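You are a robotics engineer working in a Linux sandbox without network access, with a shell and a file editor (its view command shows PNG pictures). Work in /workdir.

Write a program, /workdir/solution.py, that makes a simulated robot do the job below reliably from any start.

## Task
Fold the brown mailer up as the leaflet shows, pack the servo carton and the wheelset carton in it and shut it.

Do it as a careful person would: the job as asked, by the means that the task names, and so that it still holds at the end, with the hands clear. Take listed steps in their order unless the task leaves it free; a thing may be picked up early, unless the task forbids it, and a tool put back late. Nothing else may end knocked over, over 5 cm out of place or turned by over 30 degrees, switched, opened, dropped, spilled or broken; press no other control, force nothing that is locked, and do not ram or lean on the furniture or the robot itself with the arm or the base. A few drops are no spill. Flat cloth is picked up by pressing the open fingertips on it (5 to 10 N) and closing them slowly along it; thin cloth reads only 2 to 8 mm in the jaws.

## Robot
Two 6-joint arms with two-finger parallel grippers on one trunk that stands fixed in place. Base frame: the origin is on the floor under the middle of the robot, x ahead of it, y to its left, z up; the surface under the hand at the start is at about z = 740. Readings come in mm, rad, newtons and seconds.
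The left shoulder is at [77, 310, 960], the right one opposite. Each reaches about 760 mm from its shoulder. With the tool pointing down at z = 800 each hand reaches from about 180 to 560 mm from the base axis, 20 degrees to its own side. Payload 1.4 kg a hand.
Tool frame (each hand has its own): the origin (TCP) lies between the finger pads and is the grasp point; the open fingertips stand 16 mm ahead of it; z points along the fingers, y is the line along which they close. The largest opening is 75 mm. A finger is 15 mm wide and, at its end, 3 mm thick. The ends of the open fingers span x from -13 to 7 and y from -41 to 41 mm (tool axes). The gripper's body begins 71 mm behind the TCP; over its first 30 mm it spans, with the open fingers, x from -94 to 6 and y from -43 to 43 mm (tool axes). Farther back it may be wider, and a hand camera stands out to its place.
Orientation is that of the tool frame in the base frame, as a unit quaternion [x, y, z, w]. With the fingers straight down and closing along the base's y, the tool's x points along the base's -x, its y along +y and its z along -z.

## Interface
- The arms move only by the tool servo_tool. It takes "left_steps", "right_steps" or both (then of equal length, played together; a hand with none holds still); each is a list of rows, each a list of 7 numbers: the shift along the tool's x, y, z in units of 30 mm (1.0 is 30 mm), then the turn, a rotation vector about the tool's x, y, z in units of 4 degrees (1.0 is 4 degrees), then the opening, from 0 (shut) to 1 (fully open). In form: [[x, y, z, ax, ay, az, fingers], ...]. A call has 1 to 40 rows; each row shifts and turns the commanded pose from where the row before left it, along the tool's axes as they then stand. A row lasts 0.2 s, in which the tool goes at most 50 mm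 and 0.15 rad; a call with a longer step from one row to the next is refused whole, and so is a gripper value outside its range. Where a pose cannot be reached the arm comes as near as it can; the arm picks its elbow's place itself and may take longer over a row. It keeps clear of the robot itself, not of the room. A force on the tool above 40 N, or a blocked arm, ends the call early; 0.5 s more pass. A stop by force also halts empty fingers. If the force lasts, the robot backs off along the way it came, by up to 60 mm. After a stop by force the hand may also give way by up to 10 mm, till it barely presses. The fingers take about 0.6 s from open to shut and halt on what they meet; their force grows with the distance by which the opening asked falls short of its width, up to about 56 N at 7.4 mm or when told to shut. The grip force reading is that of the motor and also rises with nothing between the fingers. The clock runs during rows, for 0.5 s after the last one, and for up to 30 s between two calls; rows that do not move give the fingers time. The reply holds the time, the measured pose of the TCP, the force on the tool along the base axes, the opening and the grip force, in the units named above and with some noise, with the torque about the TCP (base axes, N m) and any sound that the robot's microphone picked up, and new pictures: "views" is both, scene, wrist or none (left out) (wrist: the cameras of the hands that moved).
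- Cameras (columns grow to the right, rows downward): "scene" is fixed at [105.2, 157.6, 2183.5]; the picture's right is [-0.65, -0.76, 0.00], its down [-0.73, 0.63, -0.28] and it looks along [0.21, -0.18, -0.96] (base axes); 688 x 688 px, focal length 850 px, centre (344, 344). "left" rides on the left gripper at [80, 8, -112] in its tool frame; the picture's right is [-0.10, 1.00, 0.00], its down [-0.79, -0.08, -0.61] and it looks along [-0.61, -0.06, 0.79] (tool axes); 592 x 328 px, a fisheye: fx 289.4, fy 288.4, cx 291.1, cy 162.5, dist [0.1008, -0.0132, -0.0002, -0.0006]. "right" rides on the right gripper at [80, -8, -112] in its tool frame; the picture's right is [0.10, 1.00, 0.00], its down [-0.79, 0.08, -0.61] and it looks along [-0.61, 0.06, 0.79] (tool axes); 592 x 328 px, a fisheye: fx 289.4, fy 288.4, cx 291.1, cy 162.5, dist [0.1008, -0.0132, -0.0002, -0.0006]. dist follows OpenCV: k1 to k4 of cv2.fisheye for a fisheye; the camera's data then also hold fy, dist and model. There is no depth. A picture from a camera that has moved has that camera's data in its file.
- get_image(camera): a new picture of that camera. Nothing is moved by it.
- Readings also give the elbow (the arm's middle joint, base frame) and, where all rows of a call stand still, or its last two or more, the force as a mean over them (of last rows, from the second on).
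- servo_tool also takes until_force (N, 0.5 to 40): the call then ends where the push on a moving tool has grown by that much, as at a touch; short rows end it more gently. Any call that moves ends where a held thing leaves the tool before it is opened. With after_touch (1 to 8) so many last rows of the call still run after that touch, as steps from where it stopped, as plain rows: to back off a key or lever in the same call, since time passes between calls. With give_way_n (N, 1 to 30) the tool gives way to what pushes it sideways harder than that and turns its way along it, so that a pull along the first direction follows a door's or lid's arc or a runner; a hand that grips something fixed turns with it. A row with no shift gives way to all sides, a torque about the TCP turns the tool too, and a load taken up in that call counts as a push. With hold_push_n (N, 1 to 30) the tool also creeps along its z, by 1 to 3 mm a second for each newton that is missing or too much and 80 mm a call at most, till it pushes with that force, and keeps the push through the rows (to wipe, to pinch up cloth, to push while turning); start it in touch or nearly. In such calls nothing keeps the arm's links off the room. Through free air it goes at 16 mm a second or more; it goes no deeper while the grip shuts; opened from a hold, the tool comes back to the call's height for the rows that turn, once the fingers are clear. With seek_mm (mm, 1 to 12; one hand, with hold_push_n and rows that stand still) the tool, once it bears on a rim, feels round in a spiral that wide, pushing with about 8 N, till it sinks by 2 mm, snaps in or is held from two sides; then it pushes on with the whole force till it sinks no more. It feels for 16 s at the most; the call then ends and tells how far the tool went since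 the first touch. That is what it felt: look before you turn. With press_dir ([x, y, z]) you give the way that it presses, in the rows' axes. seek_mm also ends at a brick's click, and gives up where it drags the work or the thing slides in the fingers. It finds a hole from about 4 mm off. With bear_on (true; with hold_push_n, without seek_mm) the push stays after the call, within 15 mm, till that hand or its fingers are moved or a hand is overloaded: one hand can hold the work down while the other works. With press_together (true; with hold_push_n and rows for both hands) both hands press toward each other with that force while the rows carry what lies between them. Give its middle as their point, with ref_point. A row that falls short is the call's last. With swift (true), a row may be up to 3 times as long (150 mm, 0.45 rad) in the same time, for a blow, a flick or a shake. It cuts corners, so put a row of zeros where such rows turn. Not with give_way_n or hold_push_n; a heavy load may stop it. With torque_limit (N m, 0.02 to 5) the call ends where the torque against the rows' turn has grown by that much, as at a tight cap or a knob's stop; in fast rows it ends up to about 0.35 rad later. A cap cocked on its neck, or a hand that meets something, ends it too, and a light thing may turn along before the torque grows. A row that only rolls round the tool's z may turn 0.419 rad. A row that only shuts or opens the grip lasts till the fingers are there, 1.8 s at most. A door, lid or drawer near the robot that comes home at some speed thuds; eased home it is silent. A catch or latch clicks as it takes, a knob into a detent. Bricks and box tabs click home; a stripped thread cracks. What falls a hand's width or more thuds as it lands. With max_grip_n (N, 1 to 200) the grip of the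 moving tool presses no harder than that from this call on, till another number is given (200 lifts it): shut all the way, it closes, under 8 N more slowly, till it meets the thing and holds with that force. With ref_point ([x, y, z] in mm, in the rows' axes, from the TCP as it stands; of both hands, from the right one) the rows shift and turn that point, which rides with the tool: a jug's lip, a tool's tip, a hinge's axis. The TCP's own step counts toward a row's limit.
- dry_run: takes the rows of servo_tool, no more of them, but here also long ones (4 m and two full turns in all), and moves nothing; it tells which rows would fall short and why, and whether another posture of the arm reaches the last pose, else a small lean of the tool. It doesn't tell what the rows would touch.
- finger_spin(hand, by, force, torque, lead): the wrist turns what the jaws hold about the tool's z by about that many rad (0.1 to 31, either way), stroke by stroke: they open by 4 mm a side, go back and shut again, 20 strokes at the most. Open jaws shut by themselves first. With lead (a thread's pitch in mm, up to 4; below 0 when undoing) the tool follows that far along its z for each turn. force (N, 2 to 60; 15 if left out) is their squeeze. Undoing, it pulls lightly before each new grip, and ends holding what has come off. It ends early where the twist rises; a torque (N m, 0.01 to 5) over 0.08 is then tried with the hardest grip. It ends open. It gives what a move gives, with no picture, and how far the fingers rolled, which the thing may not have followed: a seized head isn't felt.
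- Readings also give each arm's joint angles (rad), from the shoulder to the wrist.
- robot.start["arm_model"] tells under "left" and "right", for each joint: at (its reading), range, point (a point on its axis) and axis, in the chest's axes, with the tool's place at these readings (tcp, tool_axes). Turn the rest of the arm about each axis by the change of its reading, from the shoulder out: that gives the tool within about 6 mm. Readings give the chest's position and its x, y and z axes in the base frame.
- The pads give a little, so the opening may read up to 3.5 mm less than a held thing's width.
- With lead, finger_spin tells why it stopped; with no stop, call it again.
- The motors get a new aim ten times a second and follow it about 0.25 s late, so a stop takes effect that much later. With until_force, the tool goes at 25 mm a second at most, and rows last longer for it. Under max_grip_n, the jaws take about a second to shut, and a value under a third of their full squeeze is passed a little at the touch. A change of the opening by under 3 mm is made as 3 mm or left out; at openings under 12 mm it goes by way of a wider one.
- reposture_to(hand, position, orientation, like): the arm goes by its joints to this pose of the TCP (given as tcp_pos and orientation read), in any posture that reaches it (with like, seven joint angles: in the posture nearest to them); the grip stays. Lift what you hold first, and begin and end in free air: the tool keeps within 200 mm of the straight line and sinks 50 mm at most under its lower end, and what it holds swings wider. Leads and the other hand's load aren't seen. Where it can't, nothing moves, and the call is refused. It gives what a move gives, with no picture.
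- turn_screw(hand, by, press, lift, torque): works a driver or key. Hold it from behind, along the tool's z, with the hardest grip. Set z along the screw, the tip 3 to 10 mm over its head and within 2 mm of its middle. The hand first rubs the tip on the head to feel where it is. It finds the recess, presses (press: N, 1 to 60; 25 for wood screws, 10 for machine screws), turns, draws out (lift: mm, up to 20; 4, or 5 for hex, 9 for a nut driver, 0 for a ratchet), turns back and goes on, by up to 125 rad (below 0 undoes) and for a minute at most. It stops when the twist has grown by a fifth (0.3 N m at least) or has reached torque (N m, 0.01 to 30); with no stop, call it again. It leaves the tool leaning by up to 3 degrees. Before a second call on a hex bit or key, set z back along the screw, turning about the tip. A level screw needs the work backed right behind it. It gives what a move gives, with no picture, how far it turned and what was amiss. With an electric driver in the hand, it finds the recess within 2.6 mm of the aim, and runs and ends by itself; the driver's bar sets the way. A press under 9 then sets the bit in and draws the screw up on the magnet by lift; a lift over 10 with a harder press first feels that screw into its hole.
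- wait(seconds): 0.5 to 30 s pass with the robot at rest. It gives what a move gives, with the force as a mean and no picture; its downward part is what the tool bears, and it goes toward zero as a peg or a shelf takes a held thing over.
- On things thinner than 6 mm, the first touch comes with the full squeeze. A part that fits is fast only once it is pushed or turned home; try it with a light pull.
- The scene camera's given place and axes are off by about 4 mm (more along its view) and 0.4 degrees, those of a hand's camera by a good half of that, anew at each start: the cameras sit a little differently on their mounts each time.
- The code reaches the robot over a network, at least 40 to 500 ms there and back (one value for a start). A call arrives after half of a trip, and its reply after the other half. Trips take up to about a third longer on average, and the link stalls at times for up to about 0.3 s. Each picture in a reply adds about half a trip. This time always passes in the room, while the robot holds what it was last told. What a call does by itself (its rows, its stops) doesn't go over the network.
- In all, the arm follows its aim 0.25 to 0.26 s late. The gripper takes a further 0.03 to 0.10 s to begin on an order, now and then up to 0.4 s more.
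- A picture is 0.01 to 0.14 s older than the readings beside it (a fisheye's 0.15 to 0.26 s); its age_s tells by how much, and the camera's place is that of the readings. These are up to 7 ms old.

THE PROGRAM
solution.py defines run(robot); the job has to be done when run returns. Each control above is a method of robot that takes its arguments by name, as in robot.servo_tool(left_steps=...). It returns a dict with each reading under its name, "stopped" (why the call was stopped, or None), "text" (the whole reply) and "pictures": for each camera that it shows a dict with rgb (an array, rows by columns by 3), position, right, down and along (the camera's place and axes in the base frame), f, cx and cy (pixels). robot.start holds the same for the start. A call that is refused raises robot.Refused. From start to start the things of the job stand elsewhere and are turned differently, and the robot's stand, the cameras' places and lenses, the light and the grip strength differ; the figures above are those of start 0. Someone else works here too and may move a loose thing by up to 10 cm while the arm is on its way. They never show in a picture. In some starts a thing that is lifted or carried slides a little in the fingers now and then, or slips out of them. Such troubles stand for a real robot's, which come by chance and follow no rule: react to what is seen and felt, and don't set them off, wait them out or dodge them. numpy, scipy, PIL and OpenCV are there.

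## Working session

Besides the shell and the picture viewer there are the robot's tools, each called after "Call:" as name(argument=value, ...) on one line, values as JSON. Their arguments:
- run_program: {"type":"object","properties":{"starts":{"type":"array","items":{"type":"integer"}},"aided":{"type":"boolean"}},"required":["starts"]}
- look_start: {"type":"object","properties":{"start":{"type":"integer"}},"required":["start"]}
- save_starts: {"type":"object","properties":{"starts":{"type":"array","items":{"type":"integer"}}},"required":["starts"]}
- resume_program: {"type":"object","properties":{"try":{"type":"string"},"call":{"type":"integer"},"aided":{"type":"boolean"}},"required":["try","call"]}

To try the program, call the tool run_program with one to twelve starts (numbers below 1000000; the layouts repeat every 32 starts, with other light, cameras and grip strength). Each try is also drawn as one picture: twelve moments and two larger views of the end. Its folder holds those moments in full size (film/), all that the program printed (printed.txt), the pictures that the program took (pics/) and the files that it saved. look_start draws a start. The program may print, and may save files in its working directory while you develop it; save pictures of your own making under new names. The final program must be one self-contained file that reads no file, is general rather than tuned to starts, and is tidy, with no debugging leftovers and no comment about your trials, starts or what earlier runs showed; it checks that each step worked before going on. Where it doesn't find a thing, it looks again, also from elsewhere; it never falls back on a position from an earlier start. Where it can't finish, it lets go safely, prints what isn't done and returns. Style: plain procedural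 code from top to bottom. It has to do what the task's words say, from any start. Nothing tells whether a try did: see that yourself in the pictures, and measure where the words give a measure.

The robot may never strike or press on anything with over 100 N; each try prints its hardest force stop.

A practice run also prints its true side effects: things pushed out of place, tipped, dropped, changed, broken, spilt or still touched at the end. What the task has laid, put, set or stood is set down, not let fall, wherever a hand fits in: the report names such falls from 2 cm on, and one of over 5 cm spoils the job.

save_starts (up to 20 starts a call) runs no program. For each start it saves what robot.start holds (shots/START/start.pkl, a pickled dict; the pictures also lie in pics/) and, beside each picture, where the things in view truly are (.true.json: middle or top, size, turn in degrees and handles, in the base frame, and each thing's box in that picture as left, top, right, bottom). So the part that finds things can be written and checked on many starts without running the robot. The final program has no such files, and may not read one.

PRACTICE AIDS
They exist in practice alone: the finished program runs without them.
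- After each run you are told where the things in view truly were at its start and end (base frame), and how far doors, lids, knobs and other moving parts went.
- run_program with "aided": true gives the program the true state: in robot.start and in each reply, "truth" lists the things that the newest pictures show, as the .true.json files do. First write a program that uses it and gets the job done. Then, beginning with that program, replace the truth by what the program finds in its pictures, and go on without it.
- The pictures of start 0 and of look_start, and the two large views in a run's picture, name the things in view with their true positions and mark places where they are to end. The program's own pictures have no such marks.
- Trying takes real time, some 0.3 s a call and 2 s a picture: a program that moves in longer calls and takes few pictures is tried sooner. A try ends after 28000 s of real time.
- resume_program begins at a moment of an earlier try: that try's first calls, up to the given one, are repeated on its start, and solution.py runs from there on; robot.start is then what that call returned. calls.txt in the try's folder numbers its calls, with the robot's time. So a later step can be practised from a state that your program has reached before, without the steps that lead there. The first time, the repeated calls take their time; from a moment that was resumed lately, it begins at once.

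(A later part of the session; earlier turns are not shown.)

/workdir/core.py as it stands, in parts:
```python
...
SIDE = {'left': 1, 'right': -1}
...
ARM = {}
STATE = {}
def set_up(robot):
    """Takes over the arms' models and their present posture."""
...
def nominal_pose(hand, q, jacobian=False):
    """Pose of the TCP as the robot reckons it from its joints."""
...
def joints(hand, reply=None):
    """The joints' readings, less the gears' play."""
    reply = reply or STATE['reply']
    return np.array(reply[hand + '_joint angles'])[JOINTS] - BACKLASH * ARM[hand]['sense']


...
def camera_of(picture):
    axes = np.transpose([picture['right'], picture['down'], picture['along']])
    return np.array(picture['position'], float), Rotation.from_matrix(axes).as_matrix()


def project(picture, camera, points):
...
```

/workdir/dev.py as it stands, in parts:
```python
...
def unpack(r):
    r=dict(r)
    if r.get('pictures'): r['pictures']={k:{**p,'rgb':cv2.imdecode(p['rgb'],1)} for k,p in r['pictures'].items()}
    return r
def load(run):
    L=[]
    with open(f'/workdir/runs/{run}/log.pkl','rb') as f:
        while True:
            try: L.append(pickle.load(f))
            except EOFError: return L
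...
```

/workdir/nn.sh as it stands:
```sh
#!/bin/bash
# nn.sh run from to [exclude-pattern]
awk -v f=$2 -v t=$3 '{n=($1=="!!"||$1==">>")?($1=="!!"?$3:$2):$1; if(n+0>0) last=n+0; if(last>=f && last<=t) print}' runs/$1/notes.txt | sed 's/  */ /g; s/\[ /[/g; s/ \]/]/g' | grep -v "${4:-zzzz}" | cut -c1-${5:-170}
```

```bash
cd /workdir && grep -h "packed" runs/057_*/notes.txt | cut -c1-200; nproc; cat replay.py vl.py sheet.py
```

```text
packed scene [array([-0.7, 17.9])]
packed left [array([-1.9, 31.6])]
packed scene [array([141.4, 531.8]), array([  2.8, -19.6]), array([-91.9, 542.7])]
packed right [array([  2.6, -30.6])]
packed scene [array([-1.9, 25.2])]
packed left [array([-2.1, 30.8])]
packed scene [array([ -0.4, -26.8])]
packed right [array([  1.2, -29.3])]
packed scene [array([ 1.5, 26.2])]
packed left [array([ 3.3, 29.2])]
packed scene [array([  3.6, -25.4])]
packed right [array([  6.9, -33.3])]
2
"""Replays a logged run offline up to a call: python3 -i replay.py run call"""
import sys,os,dev,core,steps,numpy as np
class Done(Exception): pass
class End:
    start={'t':1}
    class Refused(Exception): pass
    def __getattr__(s,n):
        raise Done()
def replay(run,call,job=None):
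    os.makedirs('/tmp/rp',exist_ok=True); os.chdir('/tmp/rp')
    r=dev.Rec(End(),run,call); core.set_up(r)
    try: (job or steps.job)()
    except Done: pass
    os.chdir('/workdir')
    return r
"""vl.py run:call ... : shows the card map of looks with the fitted silhouettes"""
import sys,os,dev,core,steps,sight,numpy as np,cv2,replay
def get(run,call):
    got=[]; orig=steps.fit_mailer
    def fm(view,pose,folds,loose):
        f=orig(view,pose,folds,loose)
        if core.STATE['robot'].n==call: got.append((view,np.round(pose[:2]),f,core.STATE['dbg']))
        return f
    steps.fit_mailer=fm
    def job():
        class R: pass
        r=core.STATE['robot']; su=steps.set_up; steps.set_up=lambda x:None
        try: steps.run(r)
        finally: steps.set_up=su
    replay.replay(run,call,job); steps.fit_mailer=orig
    return got
if __name__=='__main__':
    T=[]
    for a in sys.argv[1:]:
        run,call=a.split(':'); got=get(run,int(call)); view,c,f,(cards,mask)=got[0]
        X,Y=np.mgrid[-380:380,-380:380]+c.reshape(2,1,1)
        uv=core.project(view['picture'],view['camera'],np.dstack([X,Y,X*0+740.])).astype('f4')
        im=cv2.remap(view['picture']['rgb'][...,::-1].copy(),uv[...,0],uv[...,1],cv2.INTER_LINEAR)
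        m=np.dstack([np.uint8(128+100*cards)]*3)
        for (v,cc,f,(cd,mask)),col in zip(got[:2],((0,255,0),(0,0,255))):
            cv2.drawContours(m,cv2.findContours(mask,cv2.RETR_LIST,cv2.CHAIN_APPROX_NONE)[0],-1,col,1)
        ys,xs=np.nonzero(mask); y,x=int(ys.mean()),int(xs.mean()); y=np.clip(y,200,560); x=np.clip(x,200,560)
        T.append(np.vstack([k[y-200:y+200,x-200:x+200][::-1,::-1] for k in (im,m)]))
    cv2.imwrite('/workdir/v/a.png',np.hstack(T))
import sys,dev,cv2,numpy as np,core
# usage: sheet.py run first last [cams] [cols]
run=sys.argv[1];a=int(sys.argv[2]);b=int(sys.argv[3]);cams=sys.argv[4] if len(sys.argv)>4 else 'slr';cols=int(sys.argv[5]) if len(sys.argv)>5 else 4
pick=[int(x) for x in sys.argv[6].split(',')] if len(sys.argv)>6 else None
L=dev.load(run);T=[]
W=1600//cols;H=W*3//4 if 's' in cams else W*328//592
for n,(name,kw,r) in enumerate(L):
    if not a<=n<=b or (pick and n not in pick): continue
    for k,p in dev.unpack(r).get('pictures',{}).items():
        if k[0] not in cams: continue
        im=p['rgb'][...,::-1].copy()
        if k=='scene':
            c=core.project(p,core.camera_of(p),np.array([400,0,780.]));c2=core.project(p,core.camera_of(p),np.array([500,0,780.]))
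            s=W/np.linalg.norm(c2-c)/5.6; ang=np.degrees(np.arctan2(*(c2-c)[::-1]))+90
            M=cv2.getRotationMatrix2D(tuple(c),ang,s);M[:,2]+=np.array([W/2,H*.58])-c
            im=cv2.warpAffine(im,M,(W,H),flags=cv2.INTER_CUBIC)
        else:
            im=cv2.resize(im,(W,W*328//592),interpolation=cv2.INTER_AREA if W<592 else cv2.INTER_CUBIC); im=np.vstack([im,np.zeros((H-len(im),W,3),'u1')])
        im=np.uint8(255*(im/255.)**.8)
        cv2.putText(im,f'{n}{k[0]}',(3,18),0,.6,(0,0,255),2);T.append(im)
T+=[T[0]*0]*(-len(T)%cols)
cv2.imwrite('v/a.png',np.vstack([np.hstack(T[i:i+cols]) for i in range(0,len(T),cols)]))
```

```bash
cd /workdir && for r in 056_start29 057_start29 056_start13 056_start2 056_start11 057_start19; do echo "== $r"; awk '/clamped/{c++; p=1} p&&c<=2{print} /look/{p=0}' runs/$r/notes.txt | sed 's/  */ /g; s/\[ /[/g; s/ \]/]/g' | cut -c1-130 | head -48; done
```

```text
== 056_start29
416 851 clamped 8.0 r [55. 56.4 116.5] f [0.1 -0.8 -0.6]
421 look [421.7 -2.5 -0.1] err [-6.3 1.5 0.9] wrong 0 [-1355] l=0 rlw=0 tf=-1 | FW=90.1 LBE=89.5 LIW=100.2 LLW=94.3 LOW=89.7 LWT=7
426 872 clamped 11.5 r [56.5 57. 117.1] f [0.3 -0.9 -0.6]
431 look [422.2 -2.5 0.3] err [-6.8 1.5 1.3] wrong 0 [-1293] l=1 rlw=0 tf=-3 | FW=90.1 LBE=89.5 LIW=100.2 LLW=94.3 LOW=89.7 LWT=79
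== 057_start29
451 970 clamped 2.2 r [57.3 54.5 120.1] f [-0. -0. -0.6]
455 ~ TF=4
456 ~ TF=19
456 979 14 polar 3 46 short [3.7 6. 0.5] lag 8 lead [2.6 4.2 0.4] give [0.7 2.4 0.3]
457 ~ TF=40
457 981 29 polar 31 52 short [-4.3 -5.1 -0.6] lag -6 lead [0. 0.6 -0.1] give [1.2 2.5 0.4]
458 ~ TF=16
458 983 44 polar 49 60 short [-13.3 -9.8 -0.9] lag -9 lead [0. -6.2 -0.7] give [1.6 1.5 0.4]
459 984 58 polar 53 57 short [-12.1 1.1 1.9] lag 1 lead [0. -5.4 0.6] give [1.3 0.9 0.3]
460 ~ TF=19
460 986 73 polar 64 55 short [-11.7 3.6 4.5] lag 4 lead [0. -2.9 3.7] give [1.2 0.3 0.2]
461 ~ TF=12
461 988 88 polar 82 50 short [-9.3 -0.4 2.2] lag -0 lead [0. -3.2 5.3] give [0.5 0.2 0.]
462 ~ TF=9
462 990 102 polar 107 50 short [-9.2 -9.8 5.1] lag -11 lead [0. -10. 8.] give [0.2 -0.1 -0.1]
463 992 116 polar 116 48 short [-8.4 -6.2 1.9] lag -7 lead [0. -14.4 8.] give [0.1 -0.2 -0.1]
464 ~ TF=11
464 999 flap polar 110 46 l [9.9 -3.3 154.9] f [0.1 0.4 1.3]
465 ~ L=-3
467 ~ L=-1
471 look [422.4 -1.9 -0.7] err [-8.6 3.1 0.3] cost -24251 wrong 0 [-216] l=0 rlw=2 tf=11 | FW=89.4 LFE=89.5 LIW=100.2 LLW=91.7 LOW
477 1028 clamped 2.2 r [56.5 57.3 117.2] f [-0. 0. -0.3] MISS 1.8
478 ~ L=-2
481 ~ TF=14
483 ~ TF=29
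483 1039 14 polar 8 44 short [4.1 -0.4 1.5] lag -0 lead [2.9 -0.3 1.1] give [0.3 0.7 0.1]
484 ~ TF=40
484 1040 29 polar 25 51 short [-4. -1.5 -1.2] lag -2 lead [0.1 -1.3 0.2] give [0.2 0.8 1.]
485 ~ TF=17
485 1042 44 polar 44 57 short [-11.9 -5.6 -0.1] lag -6 lead [0. -5.2 0.1] give [0.4 0.7 1.]
486 ~ TF=19
486 1043 58 polar 50 56 short [-11.6 2.2 2.] lag 2 lead [0. -3.7 1.5] give [0.4 -0.1 1.]
487 ~ TF=17
487 1045 73 polar 65 54 short [-11.2 1.3 3.4] lag 1 lead [0. -2.8 3.9] give [0.2 -0.3 0.9]
488 ~ TF=13
488 1047 88 polar 81 49 short [-8.8 -0.3 1.2] lag -0 lead [0. -3. 4.8] give [-0.3 -0.5 0.8]
489 ~ TF=8
489 1049 102 polar 106 46 short [-6.1 -8.7 5.3] lag -11 lead [0. -9. 8.] give [-0.5 -0.5 0.7]
490 ~ TF=10
490 1050 116 polar 118 49 short [-9.5 -8.1 3.8] lag -9 lead [0. -14.7 8.] give [-0.6 -0.3 0.7]
491 ~ TF=12
491 1058 flap polar 112 46 l [10.5 -3.9 153.8] f [0.3 0.1 0.9]
494 ~ L=-1
498 look [423.2 -1.9 -0.9] err [-7.8 3.1 0.1] cost -24161 wrong 0 [-201] l=0 rlw=2 tf=12 | FW=89.5 LFE=89.5 LIW=100.2 LLW=91.7 LOW
== 056_start13
500 924 clamped 2.8 r [53.7 56.6 117.] f [-0.9 1.2 0.]
501 ~ L=-3
504 ~ TF=-0
506 ~ RLW=2 TF=12 BW=90
506 933 15 polar -11 33 short [11.8 11.9 3.4] lead [0. 8.3 2.4] give [1.1 3.1 -0.5]
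507 ~ TF=28
507 934 31 polar 13 30 short [13.4 7.5 3.3] lead [0. 13.6 4.7] give [2.2 4. -0.2]
508 ~ TF=53
508 936 46 polar 40 29 short [14.5 0.6 2.4] lead [0. 14. 6.4] give [3.2 3.4 -0.]
509 ~ TF=86
509 937 62 polar 79 45 short [0.6 -16.7 -4.5] lead [0. 2.4 3.2] give [3.7 2.2 0.]
510 939 77 polar 79 45 short [-1.5 -5.8 -4.7] lead [0. -1.7 -0.1] give [3.6 1.6 -0.1]
511 ~ TF=97
511 941 93 polar 91 47 short [-3.3 -4. -1.8] lead [0. -4.5 -1.3] give [3.3 0.3 -0.3]
512 ~ TF=106
512 942 108 polar 101 48 short [-5.1 -0.5 -0.5] lead [0. -4.8 -1.6] give [2.6 -0.5 -0.5]
513 ~ TF=117
513 944 124 polar 113 49 short [-6.4 2. 1.5] lead [0. -3.4 -0.6] give [1.7 -1.1 -0.7]
514 ~ TF=119
514 951 flap polar 116 47 l [11.3 -2. 150.3] f [1.3 1.3 0.5]
515 ~ TF=70
517 ~ L=-1
521 look [426.2 -6.4 -1.6] err [-3.8 -4.4 -0.6] wrong 0 [543] l=0 rlw=2 | FW=90.6 LBE=89.7 LIW=96.6 LLW=93.9 LOW=89.6 LWT=82.7 RBE
== 056_start2
481 902 clamped 2.8 r [57. 56. 117.2] f [0.3 0.8 0.5]
485 ~ L=-3
487 ~ TF=12
487 912 15 polar -10 34 short [10.6 11.7 2.5] lead [0. 8.2 1.8] give [1.1 3.2 0.4]
488 ~ BW=90 TF=32
488 913 31 polar 18 31 short [12.9 5.3 1.7] lead [0. 11.9 2.9] give [2.7 4.4 -0.1]
489 ~ TF=60
489 914 46 polar 51 36 short [7.6 -5. -0.8] lead [0. 8.4 2.4] give [3.7 3.7 0.1]
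490 ~ TF=79
490 916 62 polar 74 46 short [-0.9 -12.9 -3.3] lead [0. -0.6 0.1] give [4.4 2.6 0.2]
491 ~ TF=84
491 917 77 polar 78 46 short [-1.3 -4.6 -2.5] lead [0. -3.8 -1.7] give [4.8 2.1 0.2]
492 ~ TF=94
492 919 93 polar 89 47 short [-2.9 -2.8 -0.2] lead [0. -5.7 -1.8] give [4.2 0.3 -0.]
493 ~ TF=104
493 920 108 polar 101 48 short [-4.3 -0.1 1.1] lead [0. -5.8 -1.] give [3.4 -0.6 -0.2]
494 ~ TF=114
494 922 124 polar 113 49 short [-6.4 2.3 2.4] lead [0. -4.2 0.7] give [2.1 -1.2 -0.6]
495 ~ L=-0
495 929 flap polar 115 47 l [10. -2.1 151.2] f [1.4 1. -0.]
496 ~ TF=68
502 look [417.9 -0.9 -0.1] err [5.9 4.1 -0.1] wrong 0 [6] l=0 rlw=0 | FW=89.7 LBE=89.5 LIW=91.2 LLW=97.0 LOW=89.6 LWT=88.2 RBE=89.
== 056_start11
404 872 clamped 2.5 r [57.4 56.9 116.8] f [0. 0.3 0.7]
409 ~ TF=9
409 882 15 polar -4 30 short [13.1 7.5 3.5] lead [0. 5.2 2.4] give [1.2 3.3 0.4]
410 ~ BW=90 TF=15
410 884 31 polar 10 35 short [10.8 11.1 3.3] lead [0. 13. 4.7] give [3.4 4.6 0.9]
411 ~ TF=21
411 885 46 polar 22 27 short [21.2 10. 0.7] lead [0. 16. 5.2] give [5.4 5. 0.5]
412 ~ TF=19
412 887 62 polar 24 19 short [31.4 9.6 -0.6] lead [0. 16. 4.8] give [6.5 3.7 0.7]
413 ~ TF=15
413 889 77 polar 26 7 short [42.7 1.3 -2.8] lead [0. 16. 2.8] give [7.4 1.5 0.8]
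414 ~ TF=21
414 891 93 polar 53 5 short [43.6 -3.3 -3.5] lead [0. 13.7 0.3] give [7.4 -0.5 0.7]
415 ~ TF=28
415 893 108 polar 57 6 short [43.6 -3.2 -4.5] lead [0. 11.5 -2.8] give [7.2 -1.7 0.7]
416 ~ TF=37
416 895 124 polar 145 4 short [42.4 -10.8 -3.4] lead [0. 3.9 -5.2] give [6.1 -3.4 0.4]
417 902 flap polar 139 4 l [50.3 -8. 167.9] f [-3.4 2.3 -2.1]
418 ~ L=-4 TF=19
420 ~ L=-1
424 look [410.8 3.6 -0.2] err [-0.2 5.6 0.8] wrong 0 [-960] l=1 rlw=0 tf=18 | FW=89.5 LBE=89.5 LIW=98.0 LLW=93.8 LOW=89.6 LWT=81.3
428 930 clamped 2.9 r [56.6 56.6 117.8] f [-0.1 0.4 0.6] MISS 1.6
434 ~ TF=25
434 941 15 polar 10 35 short [5.5 -1. 1.9] lead [0. -0.7 1.3] give [-0.1 1.5 0.2]
435 ~ L=-2 TF=34
435 942 31 polar 23 37 short [4.5 1.4 -0.1] lead [0. 0.3 1.3] give [0.9 2.5 0.4]
436 ~ TF=43
436 944 46 polar 33 37 short [6. 4.4 -0.6] lead [0. 3.3 0.8] give [1.6 1.8 0.4]
437 ~ TF=67
437 946 62 polar 58 41 short [1.6 -2.1 -2.1] lead [0. 1.8 -0.6] give [2.4 1.2 0.5]
438 ~ TF=92
438 948 77 polar 83 42 short [0.3 -9.5 -0.2] lead [0. -4.8 -0.7] give [2.6 0.6 0.5]
439 ~ TF=96
439 950 93 polar 86 45 short [-2.1 -1. 1.4] lead [0. -5.5 0.3] give [2.6 -0.1 0.5]
440 ~ TF=109
440 952 108 polar 101 46 short [-2.7 -0.5 1.9] lead [0. -5.8 1.6] give [2.4 -0.8 0.5]
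441 ~ TF=121
441 954 124 polar 112 46 short [-3.4 3.1 2.6] lead [0. -3.7 3.4] give [1.8 -0.8 0.4]
442 ~ L=1 TF=124
442 962 flap polar 117 44 l [13.8 -2.3 151.2] f [1.9 -0.9 -2.8]
443 ~ L=-1 TF=73
449 look [406.7 5.4 -0.5] err [-0.3 5.4 0.5] wrong 0 [559] l=0 rlw=0 | FW=89.5 LBE=89.5 LIW=98.0 LLW=93.8 LOW=89.6 LWT=81.3 RBE=89
== 057_start19
516 1104 clamped 2.1 r [55.2 56.7 114.3] f [-0.3 0.3 0.1]
520 ~ TF=2
522 ~ BW=90 TF=15
522 1114 14 polar 1 51 short [-1.1 7.2 -2.] lag 8 lead [0. 5. -1.4] give [0.7 1.4 0.2]
523 ~ TF=38
523 1116 29 polar 27 50 short [-2.1 -2.3 -0.6] lag -3 lead [0. 3.4 -1.8] give [1. 1.8 0.3]
524 ~ TF=52
524 1118 44 polar 42 48 short [-2.3 -2.5 -0.6] lag -3 lead [0. 1.7 -2.2] give [1.1 1.7 0.4]
525 ~ TF=65
525 1119 58 polar 56 46 short [-1. -2.4 -1.3] lag -3 lead [0. 0. -3.1] give [1.5 1.4 0.4]
526 ~ TF=76
526 1121 73 polar 66 47 short [-3.3 0.7 -1.2] lag 1 lead [0. 0.5 -4.] give [1.8 1. 0.5]
527 ~ TF=98
527 1122 88 polar 92 46 short [-4.9 -8.9 0.1] lag -11 lead [0. -5.7 -3.9] give [1.5 0. 0.4]
528 ~ TF=104
528 1124 102 polar 98 47 short [-5. -2.1 1.4] lag -3 lead [0. -7.2 -2.9] give [1.4 -0.4 0.4]
529 ~ TF=114
529 1126 116 polar 107 49 short [-7.3 0.8 1.3] lag 1 lead [0. -6.6 -2.] give [1. -0.6 0.3]
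530 1133 flap polar 109 48 l [7.4 -3.6 155.7] f [1.5 1.2 0.3]
531 ~ L=-4 TF=68
533 ~ L=-2
537 look [418.5 -4.4 -0.9] err [-1.5 3.6 0.1] cost -22693 wrong 0 [109] l=1 rlw=2 | FW=89.9 LFE=89.5 LIW=100.0 LLW=93.5 LOW=89.7 L
```

```bash
cd /workdir && diff <(sed -n '/^def fold_wing/,/^def fold_tuck/p' steps056.py) <(sed -n '/^def fold_wing/,/^def fold_tuck/p' steps.py); ./nn.sh 057_start19 468 512 "zzz" 150 | head -90
```

```text
10,11c10,11
<         swept = swing_flap(hand, ((54, 77, 105), (0, 1, 0), (-1, 0, 0)), 37, {0: (55, 8, 0), 60: (57, -2, -14), top: (60, -2, -38)},
<                            45, 22, (20, 180, 125), 2.5)
---
>         swept = swing_flap(hand, ((54, 77, 110), (0, 1, 0), (-1, 0, 0)),
>                            {0: (35, 55, 8, 0), 60: (37, 57, -2, -14), top: (37, 60, -2, -38)}, 45, 22, (20, 180, 125), 2.5)
468 1010 pinched 2.7 r [-54. 49.5 47.2] f [-0. 0.5 1.3]
474 look [422.4 1.1 -0.2] err [-1.6 4.1 0.8] cost -21168 wrong 0 [] l=1 llw=-0 rlw=3 | BW=89.5 FW=89.8 LFE=89.5 LIW=99.9 LOW=89.7 LWT=79.4 RFE=89.5 RI
477 ~ LLW=1
478 ~ LLW=10 BW=91
478 1024 20 polar 17 36 short [-0.6 -3.5 1.8] lag -5 lead [-0.4 -2.4 1.2] give [-0.1 0.3 -0.4]
479 ~ LLW=13 L=6
479 1026 41 polar 27 34 short [3.9 2.7 -0.5] lag 5 lead [2.3 -0.5 0.9] give [0.7 0.5 -0.]
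480 ~ LLW=19 L=10
480 1028 61 polar 47 32 short [8.4 3.5 -5.8] lag 7 lead [8.2 1.9 -3.2] give [2.4 1.1 -0.1]
481 ~ L=18
481 1029 82 polar 69 33 short [9.9 1.3 -5.9] lag 3 lead [10. 2.9 -7.4] give [4.9 -0.4 0.3]
482 ~ L=19
482 1031 103 polar 90 25 short [16.5 -1. -5.3] lag -3 lead [10. 2.1 -8.] give [4. -0.9 -0.2]
483 ~ LLW=26
483 1032 123 polar 127 22 short [18.5 -8.1 -6.1] lag -24 lead [10. -3.6 -8.] give [4. -0.9 -1.7]
484 ~ LLW=33
484 1034 144 polar 156 25 short [15.9 -12.5 -5.3] lag -31 lead [10. -12.3 -8.] give [3.8 -1.3 -2.5]
485 ~ LLW=39
485 1035 163 polar 174 27 short [14.4 -13.3 -4.8] lag -30 lead [10. -16. -8.] give [3.5 -2. -2.6]
486 1042 flap polar 173 26 l [50.7 50.9 113.] f [-2.1 -3. -0.6]
487 ~ LLW=21 L=8
489 look [417.7 -2.8 -0.4] err [-2.3 4.2 0.6] cost -12005 wrong 0 [-2158] l=11 rlw=3 llw=23 | BW=90.9 FW=89.9 LFE=89.5 LIW=99.9 LLW=20.6 LWT=79.4 lid=
491 ~ BW=86 L=-14
491 1053 eased l [80. 57.6 148.4] f [2.3 -0.4 -0.7]
493 ~ BW=89 L=-2
497 ~ LLW=27
497 1064 20 polar 24 37 short [-1.7 -8. 3.9] lag -12 lead [-1.2 -5.6 2.7] give [0. -0. 0.]
498 ~ LLW=32 BW=90
498 1065 41 polar 31 38 short [-1.1 0.5 -1.] lag 1 lead [-2. -5.3 2.] give [0. 0. 0.]
499 ~ LLW=42 L=4
499 1066 61 polar 47 37 short [1.5 3.3 -1.9] lag 5 lead [-0.9 -3. 0.7] give [0. 0. 0.]
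500 ~ LLW=72
500 1068 82 polar 71 38 short [-0. 1.5 1.1] lag 2 lead [-1. -1.9 1.5] give [-0.2 -0.1 1.]
501 ~ LLW=99 L=-0
501 1070 103 polar 95 39 short [-2.1 -0.5 -0.6] lag -1 lead [-2.4 -2.3 1.1] give [-0.2 -0.1 1.]
502 ~ LLW=117 L=-2
502 1071 123 polar 115 37 short [0.5 -0.2 0.4] lag -0 lead [-2.1 -2.5 1.3] give [-0.3 0.2 0.9]
503 ~ LLW=133 BW=89 L=-4
503 1072 144 polar 134 35 short [2.5 1.3 -0.1] lag 2 lead [-0.4 -1.5 1.3] give [-0.4 1.2 0.9]
504 ~ LLW=157 L=-5
504 1074 163 polar 159 36 short [1.2 -2.5 -1.9] lag -4 lead [0.5 -3.3 -0.] give [0.1 1.3 0.8]
505 1081 flap polar 160 35 l [42.2 43.7 111.6] f [-0.3 1.9 2.2]
506 ~ LLW=94 L=-2
508 look [419.4 -4.7 -1.7] err [-1.6 3.3 0.3] cost -20181 wrong 0 [1860] l=-1 rlw=1 | BW=89.2 FW=89.9 LFE=89.5 LIW=99.9 LOW=89.7 LWT=79.3 lid=-2.2 RFE
```

```bash
cd /workdir && cat > vm.py <<'E'
import sys,dev,core,cv2,numpy as np
from core import *
class R: pass
T=[]
for a in sys.argv[1:]:
    run,call=a.split(':'); L=dev.load(run); r=R(); r.start=dev.unpack(L[0][2]); set_up(r)
    n=int(call)
    while 'scene' not in L[n][2].get('pictures',{}): n+=1
    rep=dev.unpack(L[n][2]); p=rep['pictures']['scene']
    k=n
    while 'left_joint angles' not in L[k][2]: k-=1
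    STATE['reply']=L[k][2]
    im=cv2.resize(p['rgb'][...,::-1],None,fx=1.15,fy=1.15,interpolation=cv2.INTER_CUBIC); cam=camera_of(p)
    for hand in SIDE:
        tcp,Rr,axes,pts=nominal_pose(hand,joints(hand),True)
        for i,q in enumerate([*pts,tcp]):
            u=project(p,cam,q)*1.15; cv2.circle(im,tuple(np.int32(u)),3,(0,0,255),-1); cv2.putText(im,str(i),tuple(np.int32(u)+5),0,.5,(0,255,0),1)
    import sight
    if hasattr(sight,'hidden'):
        m=cv2.resize(sight.hidden(p,cam).astype('u1'),None,fx=1.15,fy=1.15,interpolation=cv2.INTER_NEAREST)
        cv2.drawContours(im,cv2.findContours(m,cv2.RETR_LIST,cv2.CHAIN_APPROX_NONE)[0],-1,(255,255,0),1)
    T.append(im)
cv2.imwrite('v/a.png',np.hstack(T))
print(ARM['left']['points'],ARM['left']['tcp'])
E
grep -n "look" runs/057_start8/notes.txt | cut -c1-150 | tail -14; grep -n "look" runs/057_start18/notes.txt | cut -c1-150 | tail -8
```

```text
186:317 look [431.4   8.7   0.5] err [ 7.4 -2.3 -0.5] cost -19911 wrong 99 [558, 50, 37] bw=85 | LBE=89.5 LFE=86.1 RBE=89.5 RFE=89.5 RIW=97.0 ROW=89.6
188:330 look [434.5   8.4  -1.6] err [20.5  3.4 -1.6] cost -27827 wrong 1153 []  | BW=87.9 FW=89.6 LFE=86.1 RBE=89.5 RFE=89.5 RIW=97.0 ROW=89.6 RWT=82
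217:359 look [437.9   2.8  -4.1] err [19.9  1.8 -2.1] cost -28884 wrong 810 [27]  | BW=88.2 FW=88.8 LBE=102.0 LFE=86.2 RBE=89.5 RFE=89.5 RIW=97.0 ROW=
221:364 look [428.5   0.8  -2.5] err [11.5 -0.2 -0.5] cost -34067 wrong 404 [] l=-3 | BW=87.7 FW=88.7 RBE=89.5 RFE=89.5 RIW=97.0 ROW=89.6 RWT=82.3
226:371 look [424.5  -4.   -2.7] err [ 7.5 -2.  -0.7] cost -33170 wrong 300 [] l=-3 | BW=88.0 FW=88.9 LIW=14.9 LWT=3.0 lid=-2.7 RBE=89.5 RFE=89.5 RIW=
254:399 look [418.5   2.1  -1.9] err [ 7.5 -1.9 -0.9] cost -16852 wrong 99 [-131, -137, -51] l=-1 low=50 lwt=29 liw=8 | LBE=89.8 LFE=89.5 LIW=98.4 LOW
256:408 look [419.4   2.2  -2.2] err [ 7.4 -1.8 -1.2] cost -29733 wrong 300 [] l=-1 low=96 lwt=34 liw=8 | BW=89.3 FW=90.0 LFE=89.5 LIW=98.4 LWT=80.9 l
293:460 look [422.4   2.   -3.1] err [ 7.4  0.  -1.1] cost -15283 wrong 113 [-9, -81, 39] l=-1 | LBE=89.5 LFE=89.5 LIW=90.5 LOW=89.6 LWT=88.9 RBE=89.5
295:473 look [421.4   0.   -0.3] err [ 7.4  0.  -0.3] cost -29364 wrong 138 [] l=-0 | BW=89.6 FW=90.2 LFE=89.5 LIW=90.5 LWT=88.9 lid=-2.5 RBE=89.5 RFE
331:525 look [424.3  -5.3  -0.9] err [ 8.3 -3.3 -0.9] cost -17542 wrong 68 [-308, -458, -65] l=-1 low=45 lwt=16 liw=0 | LBE=89.5 LFE=89.5 LIW=91.1 LOW
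333:538 look [420.2   5.5  -0.5] err [ 7.2 -0.5 -0.5] cost -28650 wrong 257 [] l=-1 low=90 lwt=33 liw=16 | BW=89.5 FW=89.9 LFE=89.5 LIW=91.1 LWT=88.3 
372:590 look [422.8   3.8  -0.9] err [ 7.8 -2.2 -0.9] cost -16873 wrong 87 [-310, -422, -127] l=-1 low=49 lwt=22 liw=3 | LBE=89.5 LFE=89.5 LIW=90.0 LO
374:599 look [424.8   4.9  -1.5] err [ 7.8 -0.1 -0.5] cost -28848 wrong 339 [] l=-1 low=91 lwt=32 liw=16 | BW=89.5 FW=90.0 LFE=89.5 LIW=90.0 LWT=89.3 
413:651 look [427.7   1.6  -2.1] err [ 7.7 -2.4 -0.1] cost -16271 wrong 138 [-148, -211, -64] l=-1 low=49 lwt=25 liw=5 | LBE=89.5 LFE=89.5 LIW=90.6 LO
255:405 look [426.    7.8   2.8] err [ 0.   4.8 -0.2] cost -39292 wrong 0 [] l=1 | BW=89.4 FW=90.9 RIW=92.7 ROW=89.6 RWT=86.7
257:414 look [426.    7.8   2.8] err [ 0.   4.8 -0.2] cost -37497 wrong 1 [] l=1 | 
260:419 look [425.3   7.8   2.8] err [-0.7  4.8 -0.2] cost -37425 wrong 0 [] l=0 llw=-1 rlw=-1 | 
263:433 look [423.6  -1.2  -1.1] err [-0.4  4.8 -0.1] cost -20389 wrong 286 [] l=1 llw=-1 rlw=-1 | BW=89.4 FW=89.7 LFE=89.5 LIW=99.8 LOW=89.7 LWT=79.5
284:449 look [424.5  -0.4  -2.1] err [ 0.5  4.6 -1.1] cost -20993 wrong 216 [-458] l=-0 rlw=-2 llw=-11 | BW=89.2 FW=89.3 LFE=89.5 LIW=99.8 LLW=94.1 LO
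298:465 look [424.   -0.4  -1.9] err [ 0.   4.6 -0.9] cost -21161 wrong 82 [-286] l=-0 rlw=-2 llw=-12 | BW=89.2 FW=89.3 LFE=89.5 LIW=99.8 LLW=97.4 LOW
312:481 look [424.    0.4  -1.9] err [ 0.   5.4 -0.9] cost -20865 wrong 72 [-463] l=-0 rlw=-2 llw=-13 | BW=89.2 FW=89.3 LFE=89.5 LIW=99.8 LLW=97.4 LOW
326:497 look [424.    0.4  -1.9] err [ 0.   5.4 -0.9] cost -21297 wrong 97 [-410] l=-0 rlw=-1 llw=-13 | BW=89.2 FW=89.3 LFE=89.5 LIW=99.9 LLW=97.4 LOW
```

```bash
cd /workdir && python3 vm.py 057_start8:399 057_start18:449
```

```text
[[  60.   300.   919.1]
 [  77.6  309.5  960. ]
 [ 100.7  322.  1222.7]
 [ 322.4  441.7 1233.6]
 [ 356.6  460.3 1159.3]
 [ 321.5  441.8 1124.3]] [275.8 442.3 993.8]
```

View /workdir/v/a.png

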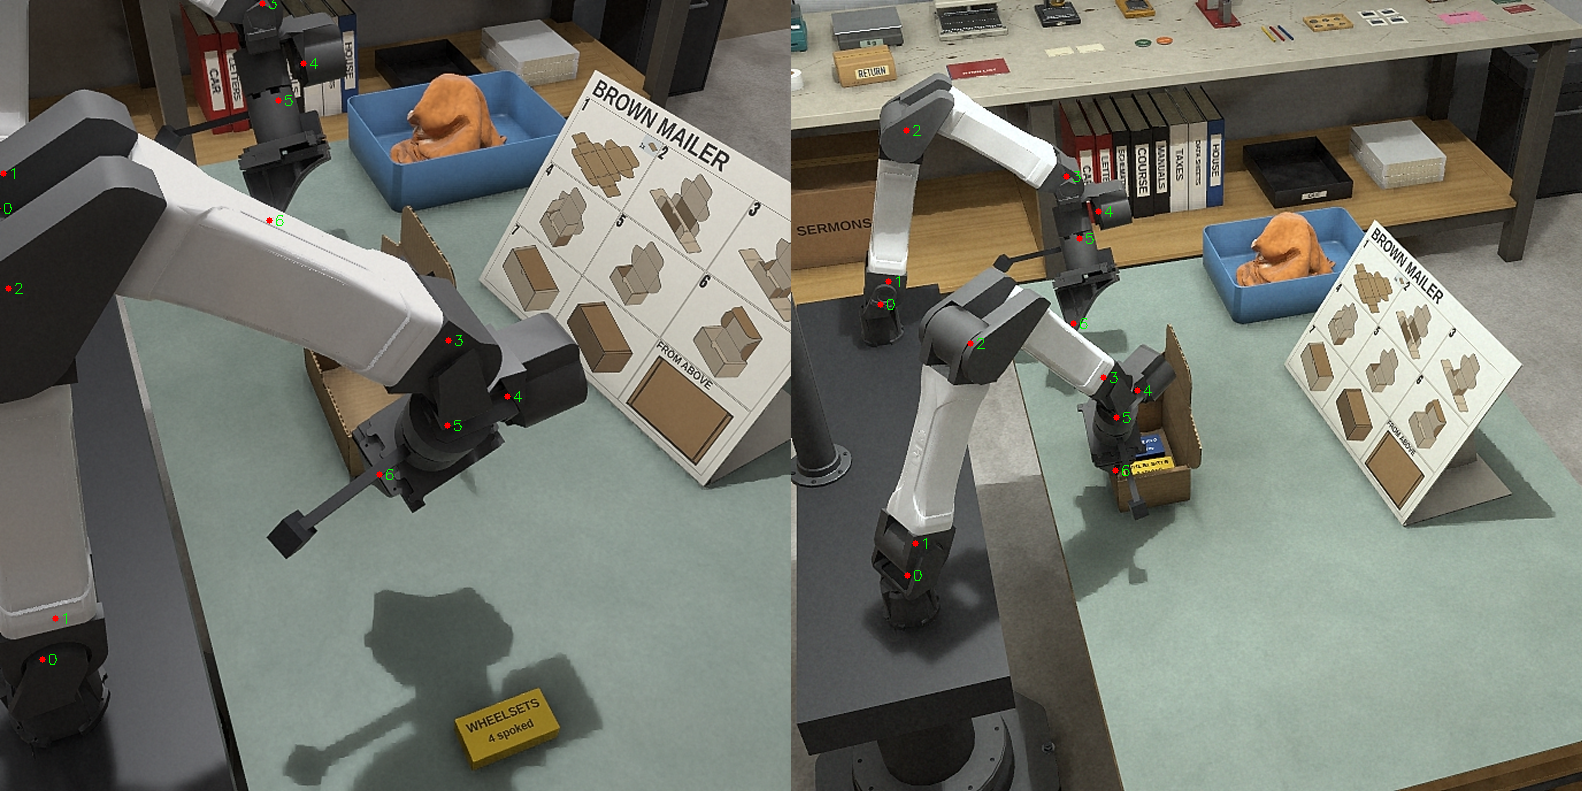

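```bash
cd /workdir && ls runs/057_start13 runs/057_start13/pics | head -30; cat > dist.py <<'E'
# finds jumps of things between successive truths
import sys,dev,glob,os,numpy as np,core
for d in sorted(glob.glob('runs/0[3-5]*')):
    run=os.path.basename(d)
    try: L=dev.load(run)
    except Exception as e: continue
    last={}
    for n,(name,kw,r) in enumerate(L):
        for x in r.get('truth') or []:
            if x['name'] in ('brown mailer','servo carton','wheelset carton') and r.get('pictures'):
                c=np.array(x['centre'][:2]); k=x['name']
                if k in last and np.linalg.norm(c-last[k][1])>25 and k=='brown mailer': print(run,k,last[k][0],n,last[k][1],c,round(L[n][2]['t']))
                last[k]=(n,c)
E
python3 dist.py | tail -90
```

```text
runs/057_start13:
calls.txt
film
film.png
log.pkl
notes.txt
pics
printed.txt
solution.py

runs/057_start13/pics:
000_left.json
000_left.png
000_right.json
000_right.png
000_scene.json
000_scene.png
003_scene.json
003_scene.png
004_left.json
004_left.png
006_left.json
006_left.png
007_left.json
007_left.png
009_left.json
009_left.png
010_left.json
010_left.png
014_right.jsonTraceback (most recent call last):
  File "/workdir/dist.py", line 12, in <module>
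    if k in last and np.linalg.norm(c-last[k][1])>25 and k=='brown mailer': print(run,k,last[k][0],n,last[k][1],c,round(L[n][2]['t']))
                                                                                                                        ~~~~~~~^^^^^
KeyError: 't'
```

```bash
cd /workdir && ./nn.sh 057_start13 0 140 "peel\|before\|under" 140 | tail -40; cat runs/057_start13/printed.txt; tail -5 runs/057_start13/calls.txt
```

```text
15 look [441. -63.5 -150.3] err [-2. -8.5 0.7] cost -96586 wrong 27 [] | 
cal [433.5 -60.7 -151.5] 268.0 [1.1, 6.6, 1.8, 3.9, 3.7, 4.3, 49.2, 1.9, 1.3, 4.0]
18 82 hover [428.7 244.9 -48.5] [426.7 247.2 -48.6] MISS 17.4
21 89 took 43.1 11.2
25 94 put 43.1 l [-187.2 -419.8 9.8] f [-0.8 0.1 -1.3]
31 106 hover [498.2 -423. -16.3] [494.9 -422.7 -16.5]
34 113 took 37.5 7.3
38 118 put 37.5 r [194.1 -279.7 5.] f [-0.5 -0.5 -0.5]
42 look [433.2 -60.6 -151.3] err [-9.8 -5.6 -0.3] cost -94235 wrong 30 [] | 
44 look [433.3 -61.3 -151.5] err [-9.7 -6.3 -0.5] cost -57389 wrong 155 [] | 
52 look [417.1 29.6 -118.3] err [-8.9 -5.4 -0.3] cost -67333 wrong 31 [] | 
60 look [424. 50.3 -97.9] err [-9. -4.7 -0.9] cost -71007 wrong 94 [] | 
66 look [420.3 47.9 -85.2] err [-8.7 -5.1 -1.2] cost -74082 wrong 107 [] | 
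74 look [411.4 43. -79.2] err [-8.6 -5. -1.2] cost -73975 wrong 33 [] | 
80 look [405.1 43.2 -76.] err [-8.9 -4.8 -1.] cost -75564 wrong 23 [] | 
85 191 hold r [81.5 -22.1 -2.4] f [0.3 0.3 -13.]
86 look [405.1 43.2 -76.] err [-8.9 -4.8 -1.] cost -77146 wrong 8 [] | 
89 197 edge l [-116.8 22. -2.9] f [7.9 0.8 -2.5]
100 215 hold r [3.6 -21.7 -2.1] f [-0.2 0.2 -13.9]
101 218 push polar 141 48 l [-16.5 29.8 31.3] f [3.1 -0.2 -7.3]
104 look [408.7 38.9 -77.9] err [-9.3 -5.1 -0.9] cost -58826 wrong 2 [822, 196] bw=7 fw=80 | BW=7.8 FW=80.8
108 239 hold l [-24.3 196. -0.6] f [1. 1. -14.3] MISS 3.1
112 look [409.3 38.9 -77.9] err [-8.7 -5.1 -0.9] cost -87142 wrong 0 [] bw=7 fw=79 | BW=7.8 FW=80.8
118 256 push polar 146 149 r [-69.3 1.3 85.4] f [-2. -0.2 -3.3]
124 look [403.3 49.9 -82.2] err [-7.7 -5.1 -1.2] cost -64537 wrong 0 [6283, 381] bw=78 fw=78 | BW=78.8 FW=80.7
130 288 pinched 2.7 l [-61.3 -1.3 44.4] f [-0.2 0.6 1.5] MISS 1.2
135 look [411. 48.7 -22.] err [-10. -4.3 -1.] cost -74943 wrong 0 [] bw=74 | 
Stopped, because the front wall could not be gripped. Not done: the mailer is not folded up; the servo carton is not packed; the wheelset carton is not packed; the lid is not shut.
205 418.4 s get_image
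206 421.1 s servo_tool
207 421.9 s servo_tool
208 423.2 s servo_tool
209 429.0 s servo_tool
```

```bash
cd /workdir && grep -h "look\|hover" runs/05[5-7]_*/notes.txt | wc -l; for r in runs/04*/ runs/05*/; do awk -v r=$r '/ hover /{ gsub(/[\[\]]/," "); if ($9!="None" && (($5-$8)^2+($6-$9)^2)>400) print r,$0}' $r/notes.txt 2>/dev/null; done | head -20; grep -h " hover " runs/057_start19/notes.txt
```

```text
494
runs/040_start15/ 17 70 hover  494.4 255.5 -20.6  (array( 492.8, 257.6, -19.9 ), array( 72., 44., 20. )) l  -36.8 299.8  82.5  f  -0.2  0.4  1.2 
runs/040_start15/ 30 90 hover   537.1 -374.2   -7.9  (array(  538.6, -375.3,   -8.5 ), array( 80., 38., 19. )) r  137.1 301.9  84.8  f   0.4  0.3 -0.3 
runs/040_start2/ 17 69 hover  383.8 347.6 -69.2  (array( 379.5, 348.9, -70.9 ), array( 72., 44., 20. )) l  -157.1  254.9   82.9  f   0.2 -0.1  0.7 
runs/040_start2/ 30 94 hover   447.9 -263.5  266.5  None r  250.5 204.1  82.6  f  0.2 0.5 3.  
runs/040_start2/ 37 104 hover   447.8 -263.6   86.6  None r  252.3 206.7  81.1  f  -0.   0.2  2.3  MISS 5.7
runs/040_start2/ 44 113 hover   447.8 -263.6   86.5  None r  254.3 204.1  83.8  f  -0.1  0.2  2.1  MISS 5.7
runs/040_start2/ 51 123 hover   447.8 -263.6   86.5  None r  251.3 204.4  81.5  f  0.2 0.4 3.2  MISS 5.7
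runs/040_start2/ 58 133 hover   447.7 -263.6   86.6  None r  254.1 205.8  80.8  f  -0.1  0.1  1.9  MISS 5.7
runs/040_start2/ 63 135 hover   442.9 -266.7   87.7  None r  252.7 208.9  82.   f  -0.3  0.3  1.8 
runs/042_start15/ 323 634 hover   400. -400.    0.  None
runs/042_start15/ 335 646 hover   397.4 -399.3   -1.8  None MISS 4.0
runs/042_start15/ 347 660 hover   397.4 -399.2   -1.7  None MISS 4.0
runs/042_start15/ 359 673 hover   397.4 -399.3   -1.8  None MISS 4.0
runs/042_start15/ 371 687 hover   397.7 -399.5   -1.5  None MISS 4.0
runs/042_start15/ 383 701 hover   397.4 -399.2   -1.7  None MISS 4.0
runs/043_start15/ 323 658 hover   400. -400.    0.    391.1 -398.5  180.  
runs/044_start15/ 323 658 hover   400. -400.    0.    391.1 -398.5  180.  
runs/045_start15/ 323 658 hover   400. -400.    0.    391.1 -398.5  180.  
runs/046_start15/ 323 658 hover   400. -400.    0.    391.1 -398.5  180.  
runs/047_start15/ 323 658 hover   400. -400.    0.    391.1 -398.5  180.  
18 85 hover [381.  305.  -82.1] [375.6 306.9 -82.8] MISS 21.9
31 112 hover [ 375.5 -367.5   61.8] [ 371.1 -368.8   62. ]
421 898 hover [400. 400.   0.] [396.  399.3   0. ]
441 946 hover [ 400. -400.    0.] [ 393. -398.  180.]
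```

```bash
cd /workdir && ./nn.sh 057_start13 130 210 "peel\|before\|under" 170; sed -n 125,150p runs/057_start13/calls.txt; python3 - <<'E'
import dev,numpy as np
L=dev.load('057_start13')
for n in range(130,150):
    name,kw,r=L[n]
    print(n,name,r.get('t'),[ (x['centre'],x['yaw']) for x in r.get('truth') or [] if x['name']=='brown mailer'], r.get('right_tcp_pos'), r.get('left_tcp_pos'))
E
```

```text
130 288 pinched 2.7 l [-61.3 -1.3 44.4] f [-0.2 0.6 1.5] MISS 1.2
135 look [411. 48.7 -22.] err [-10. -4.3 -1.] cost -74943 wrong 0 [] bw=74 | 
142 315 pinched 2.0 r [-60.2 22.5 44.2] f [-0.2 -0.5 -1.9]
147 look [341.9 118.1 -8.9] err [-0.1 -6.9 1.1] cost -37426 wrong 8 [] bw=137 | BW=90.2 FW=79.4 RBE=-7.0 RLW=-3.8
152 look [356.8 114.4 -10.4] err [23.8 -6.6 8.6] cost -45905 wrong 8404 [] bw=149 | BW=78.8 FW=79.3
162 347 pinched 0.0 r [-60.6 25.5 44.4] f [-1. 1.7 3.1]
166 look [356.8 114.4 -10.4] err [23.8 -6.6 8.6] cost -45955 wrong 8412 [] bw=149 | BW=78.8 FW=79.3
175 368 pinched 0.0 r [-62.4 28.3 42.3] f [-0.6 0.6 1.4]
179 look [356.8 114.4 -10.4] err [23.8 -6.6 8.6] cost -45988 wrong 8404 [] bw=149 | BW=78.8 FW=79.3
188 390 pinched 0.0 r [-59.7 22.3 47.9] f [-0.3 0.3 0.9]
192 look [356.8 114.4 -10.4] err [23.8 -6.6 8.6] cost -45957 wrong 8407 [] bw=149 | BW=78.8 FW=79.3
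201 412 pinched 0.8 r [-58.9 22.8 48.4] f [-0.1 -0.8 -0.6]
205 look [356.8 114.4 -10.4] err [23.8 -6.6 8.6] cost -45981 wrong 8386 [] bw=149 | BW=78.8 FW=79.3
STOP the front wall could not be gripped
125 280.5 s servo_tool
126 281.5 s servo_tool
127 282.5 s servo_tool
128 283.6 s servo_tool
129 284.6 s servo_tool
130 287.6 s servo_tool
131 290.9 s servo_tool
132 292.5 s servo_tool
133 293.8 s servo_tool
134 299.2 s servo_tool
135 299.3 s get_image
136 306.3 s servo_tool
137 307.6 s servo_tool
138 308.8 s servo_tool
139 309.8 s servo_tool
140 310.8 s servo_tool
141 311.9 s servo_tool
142 315.1 s servo_tool
143 317.5 s servo_tool
144 318.6 s servo_tool
145 319.6 s servo_tool
146 321.0 s servo_tool
147 321.2 s get_image
148 322.7 s servo_tool
149 324.4 s servo_tool
150 325.6 s servo_tool
130 servo_tool 287.6 [([411.0, 55.0, 742.0], -171.0)] [147.1, -556.6, 948.9] [401.4, 119.1, 805.0]
131 servo_tool 290.9 [([420.0, 53.0, 742.0], -112.0)] [146.9, -556.4, 948.8] [358.7, 75.8, 804.7]
132 servo_tool 292.5 [([421.0, 53.0, 741.0], -111.0)] [146.8, -556.4, 948.8] [359.1, 75.6, 804.7]
133 servo_tool 293.8 [([421.0, 53.0, 741.0], -111.0)] [146.7, -556.3, 948.8] [365.5, 72.5, 860.0]
134 servo_tool 299.2 [([421.0, 53.0, 741.0], -111.0)] [146.3, -556.5, 948.9] [146.2, 530.5, 947.3]
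135 get_image None [([421.0, 53.0, 741.0], -111.0)] None None
136 servo_tool 306.3 [([387.0, 163.0, 742.0], -134.0)] [336.9, 67.8, 893.9] [145.9, 530.7, 947.3]
137 servo_tool 307.6 [([394.0, 175.0, 741.0], -134.0)] [348.3, 73.8, 879.6] [145.8, 530.6, 947.3]
138 servo_tool 308.8 [([401.0, 186.0, 741.0], -133.0)] [346.7, 61.3, 817.6] [145.8, 530.5, 947.4]
139 servo_tool 309.8 [([402.0, 188.0, 742.0], -133.0)] [346.9, 65.9, 817.9] [145.7, 530.4, 947.4]
140 servo_tool 310.8 [([402.0, 188.0, 741.0], -133.0)] [347.4, 66.4, 817.8] [145.7, 530.4, 947.4]
141 servo_tool 311.9 [([402.0, 189.0, 741.0], -133.0)] [346.3, 67.1, 817.5] [145.8, 530.1, 947.5]
142 servo_tool 315.1 [([395.0, 194.0, 741.0], -127.0)] [344.1, 65.2, 812.0] [145.8, 530.0, 947.5]
143 servo_tool 317.5 [([345.0, 124.0, 742.0], -104.0)] [363.9, -14.3, 812.0] [145.7, 530.0, 947.5]
144 servo_tool 318.6 [([341.0, 123.0, 742.0], -103.0)] [361.8, -13.2, 813.0] [145.7, 530.0, 947.5]
145 servo_tool 319.6 [([341.0, 123.0, 742.0], -103.0)] [362.3, -13.1, 813.2] [145.6, 529.9, 947.5]
146 servo_tool 321.0 [([342.0, 125.0, 742.0], -100.0)] [373.2, -15.1, 804.8] [145.6, 529.9, 947.5]
147 get_image None [([342.0, 125.0, 742.0], -100.0)] None None
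148 servo_tool 322.7 [([342.0, 124.0, 742.0], -100.0)] [375.6, -12.9, 809.3] [145.6, 529.9, 947.5]
149 servo_tool 324.4 [([342.0, 125.0, 741.0], -100.0)] [377.7, -14.6, 810.0] [145.5, 529.9, 947.5]
```

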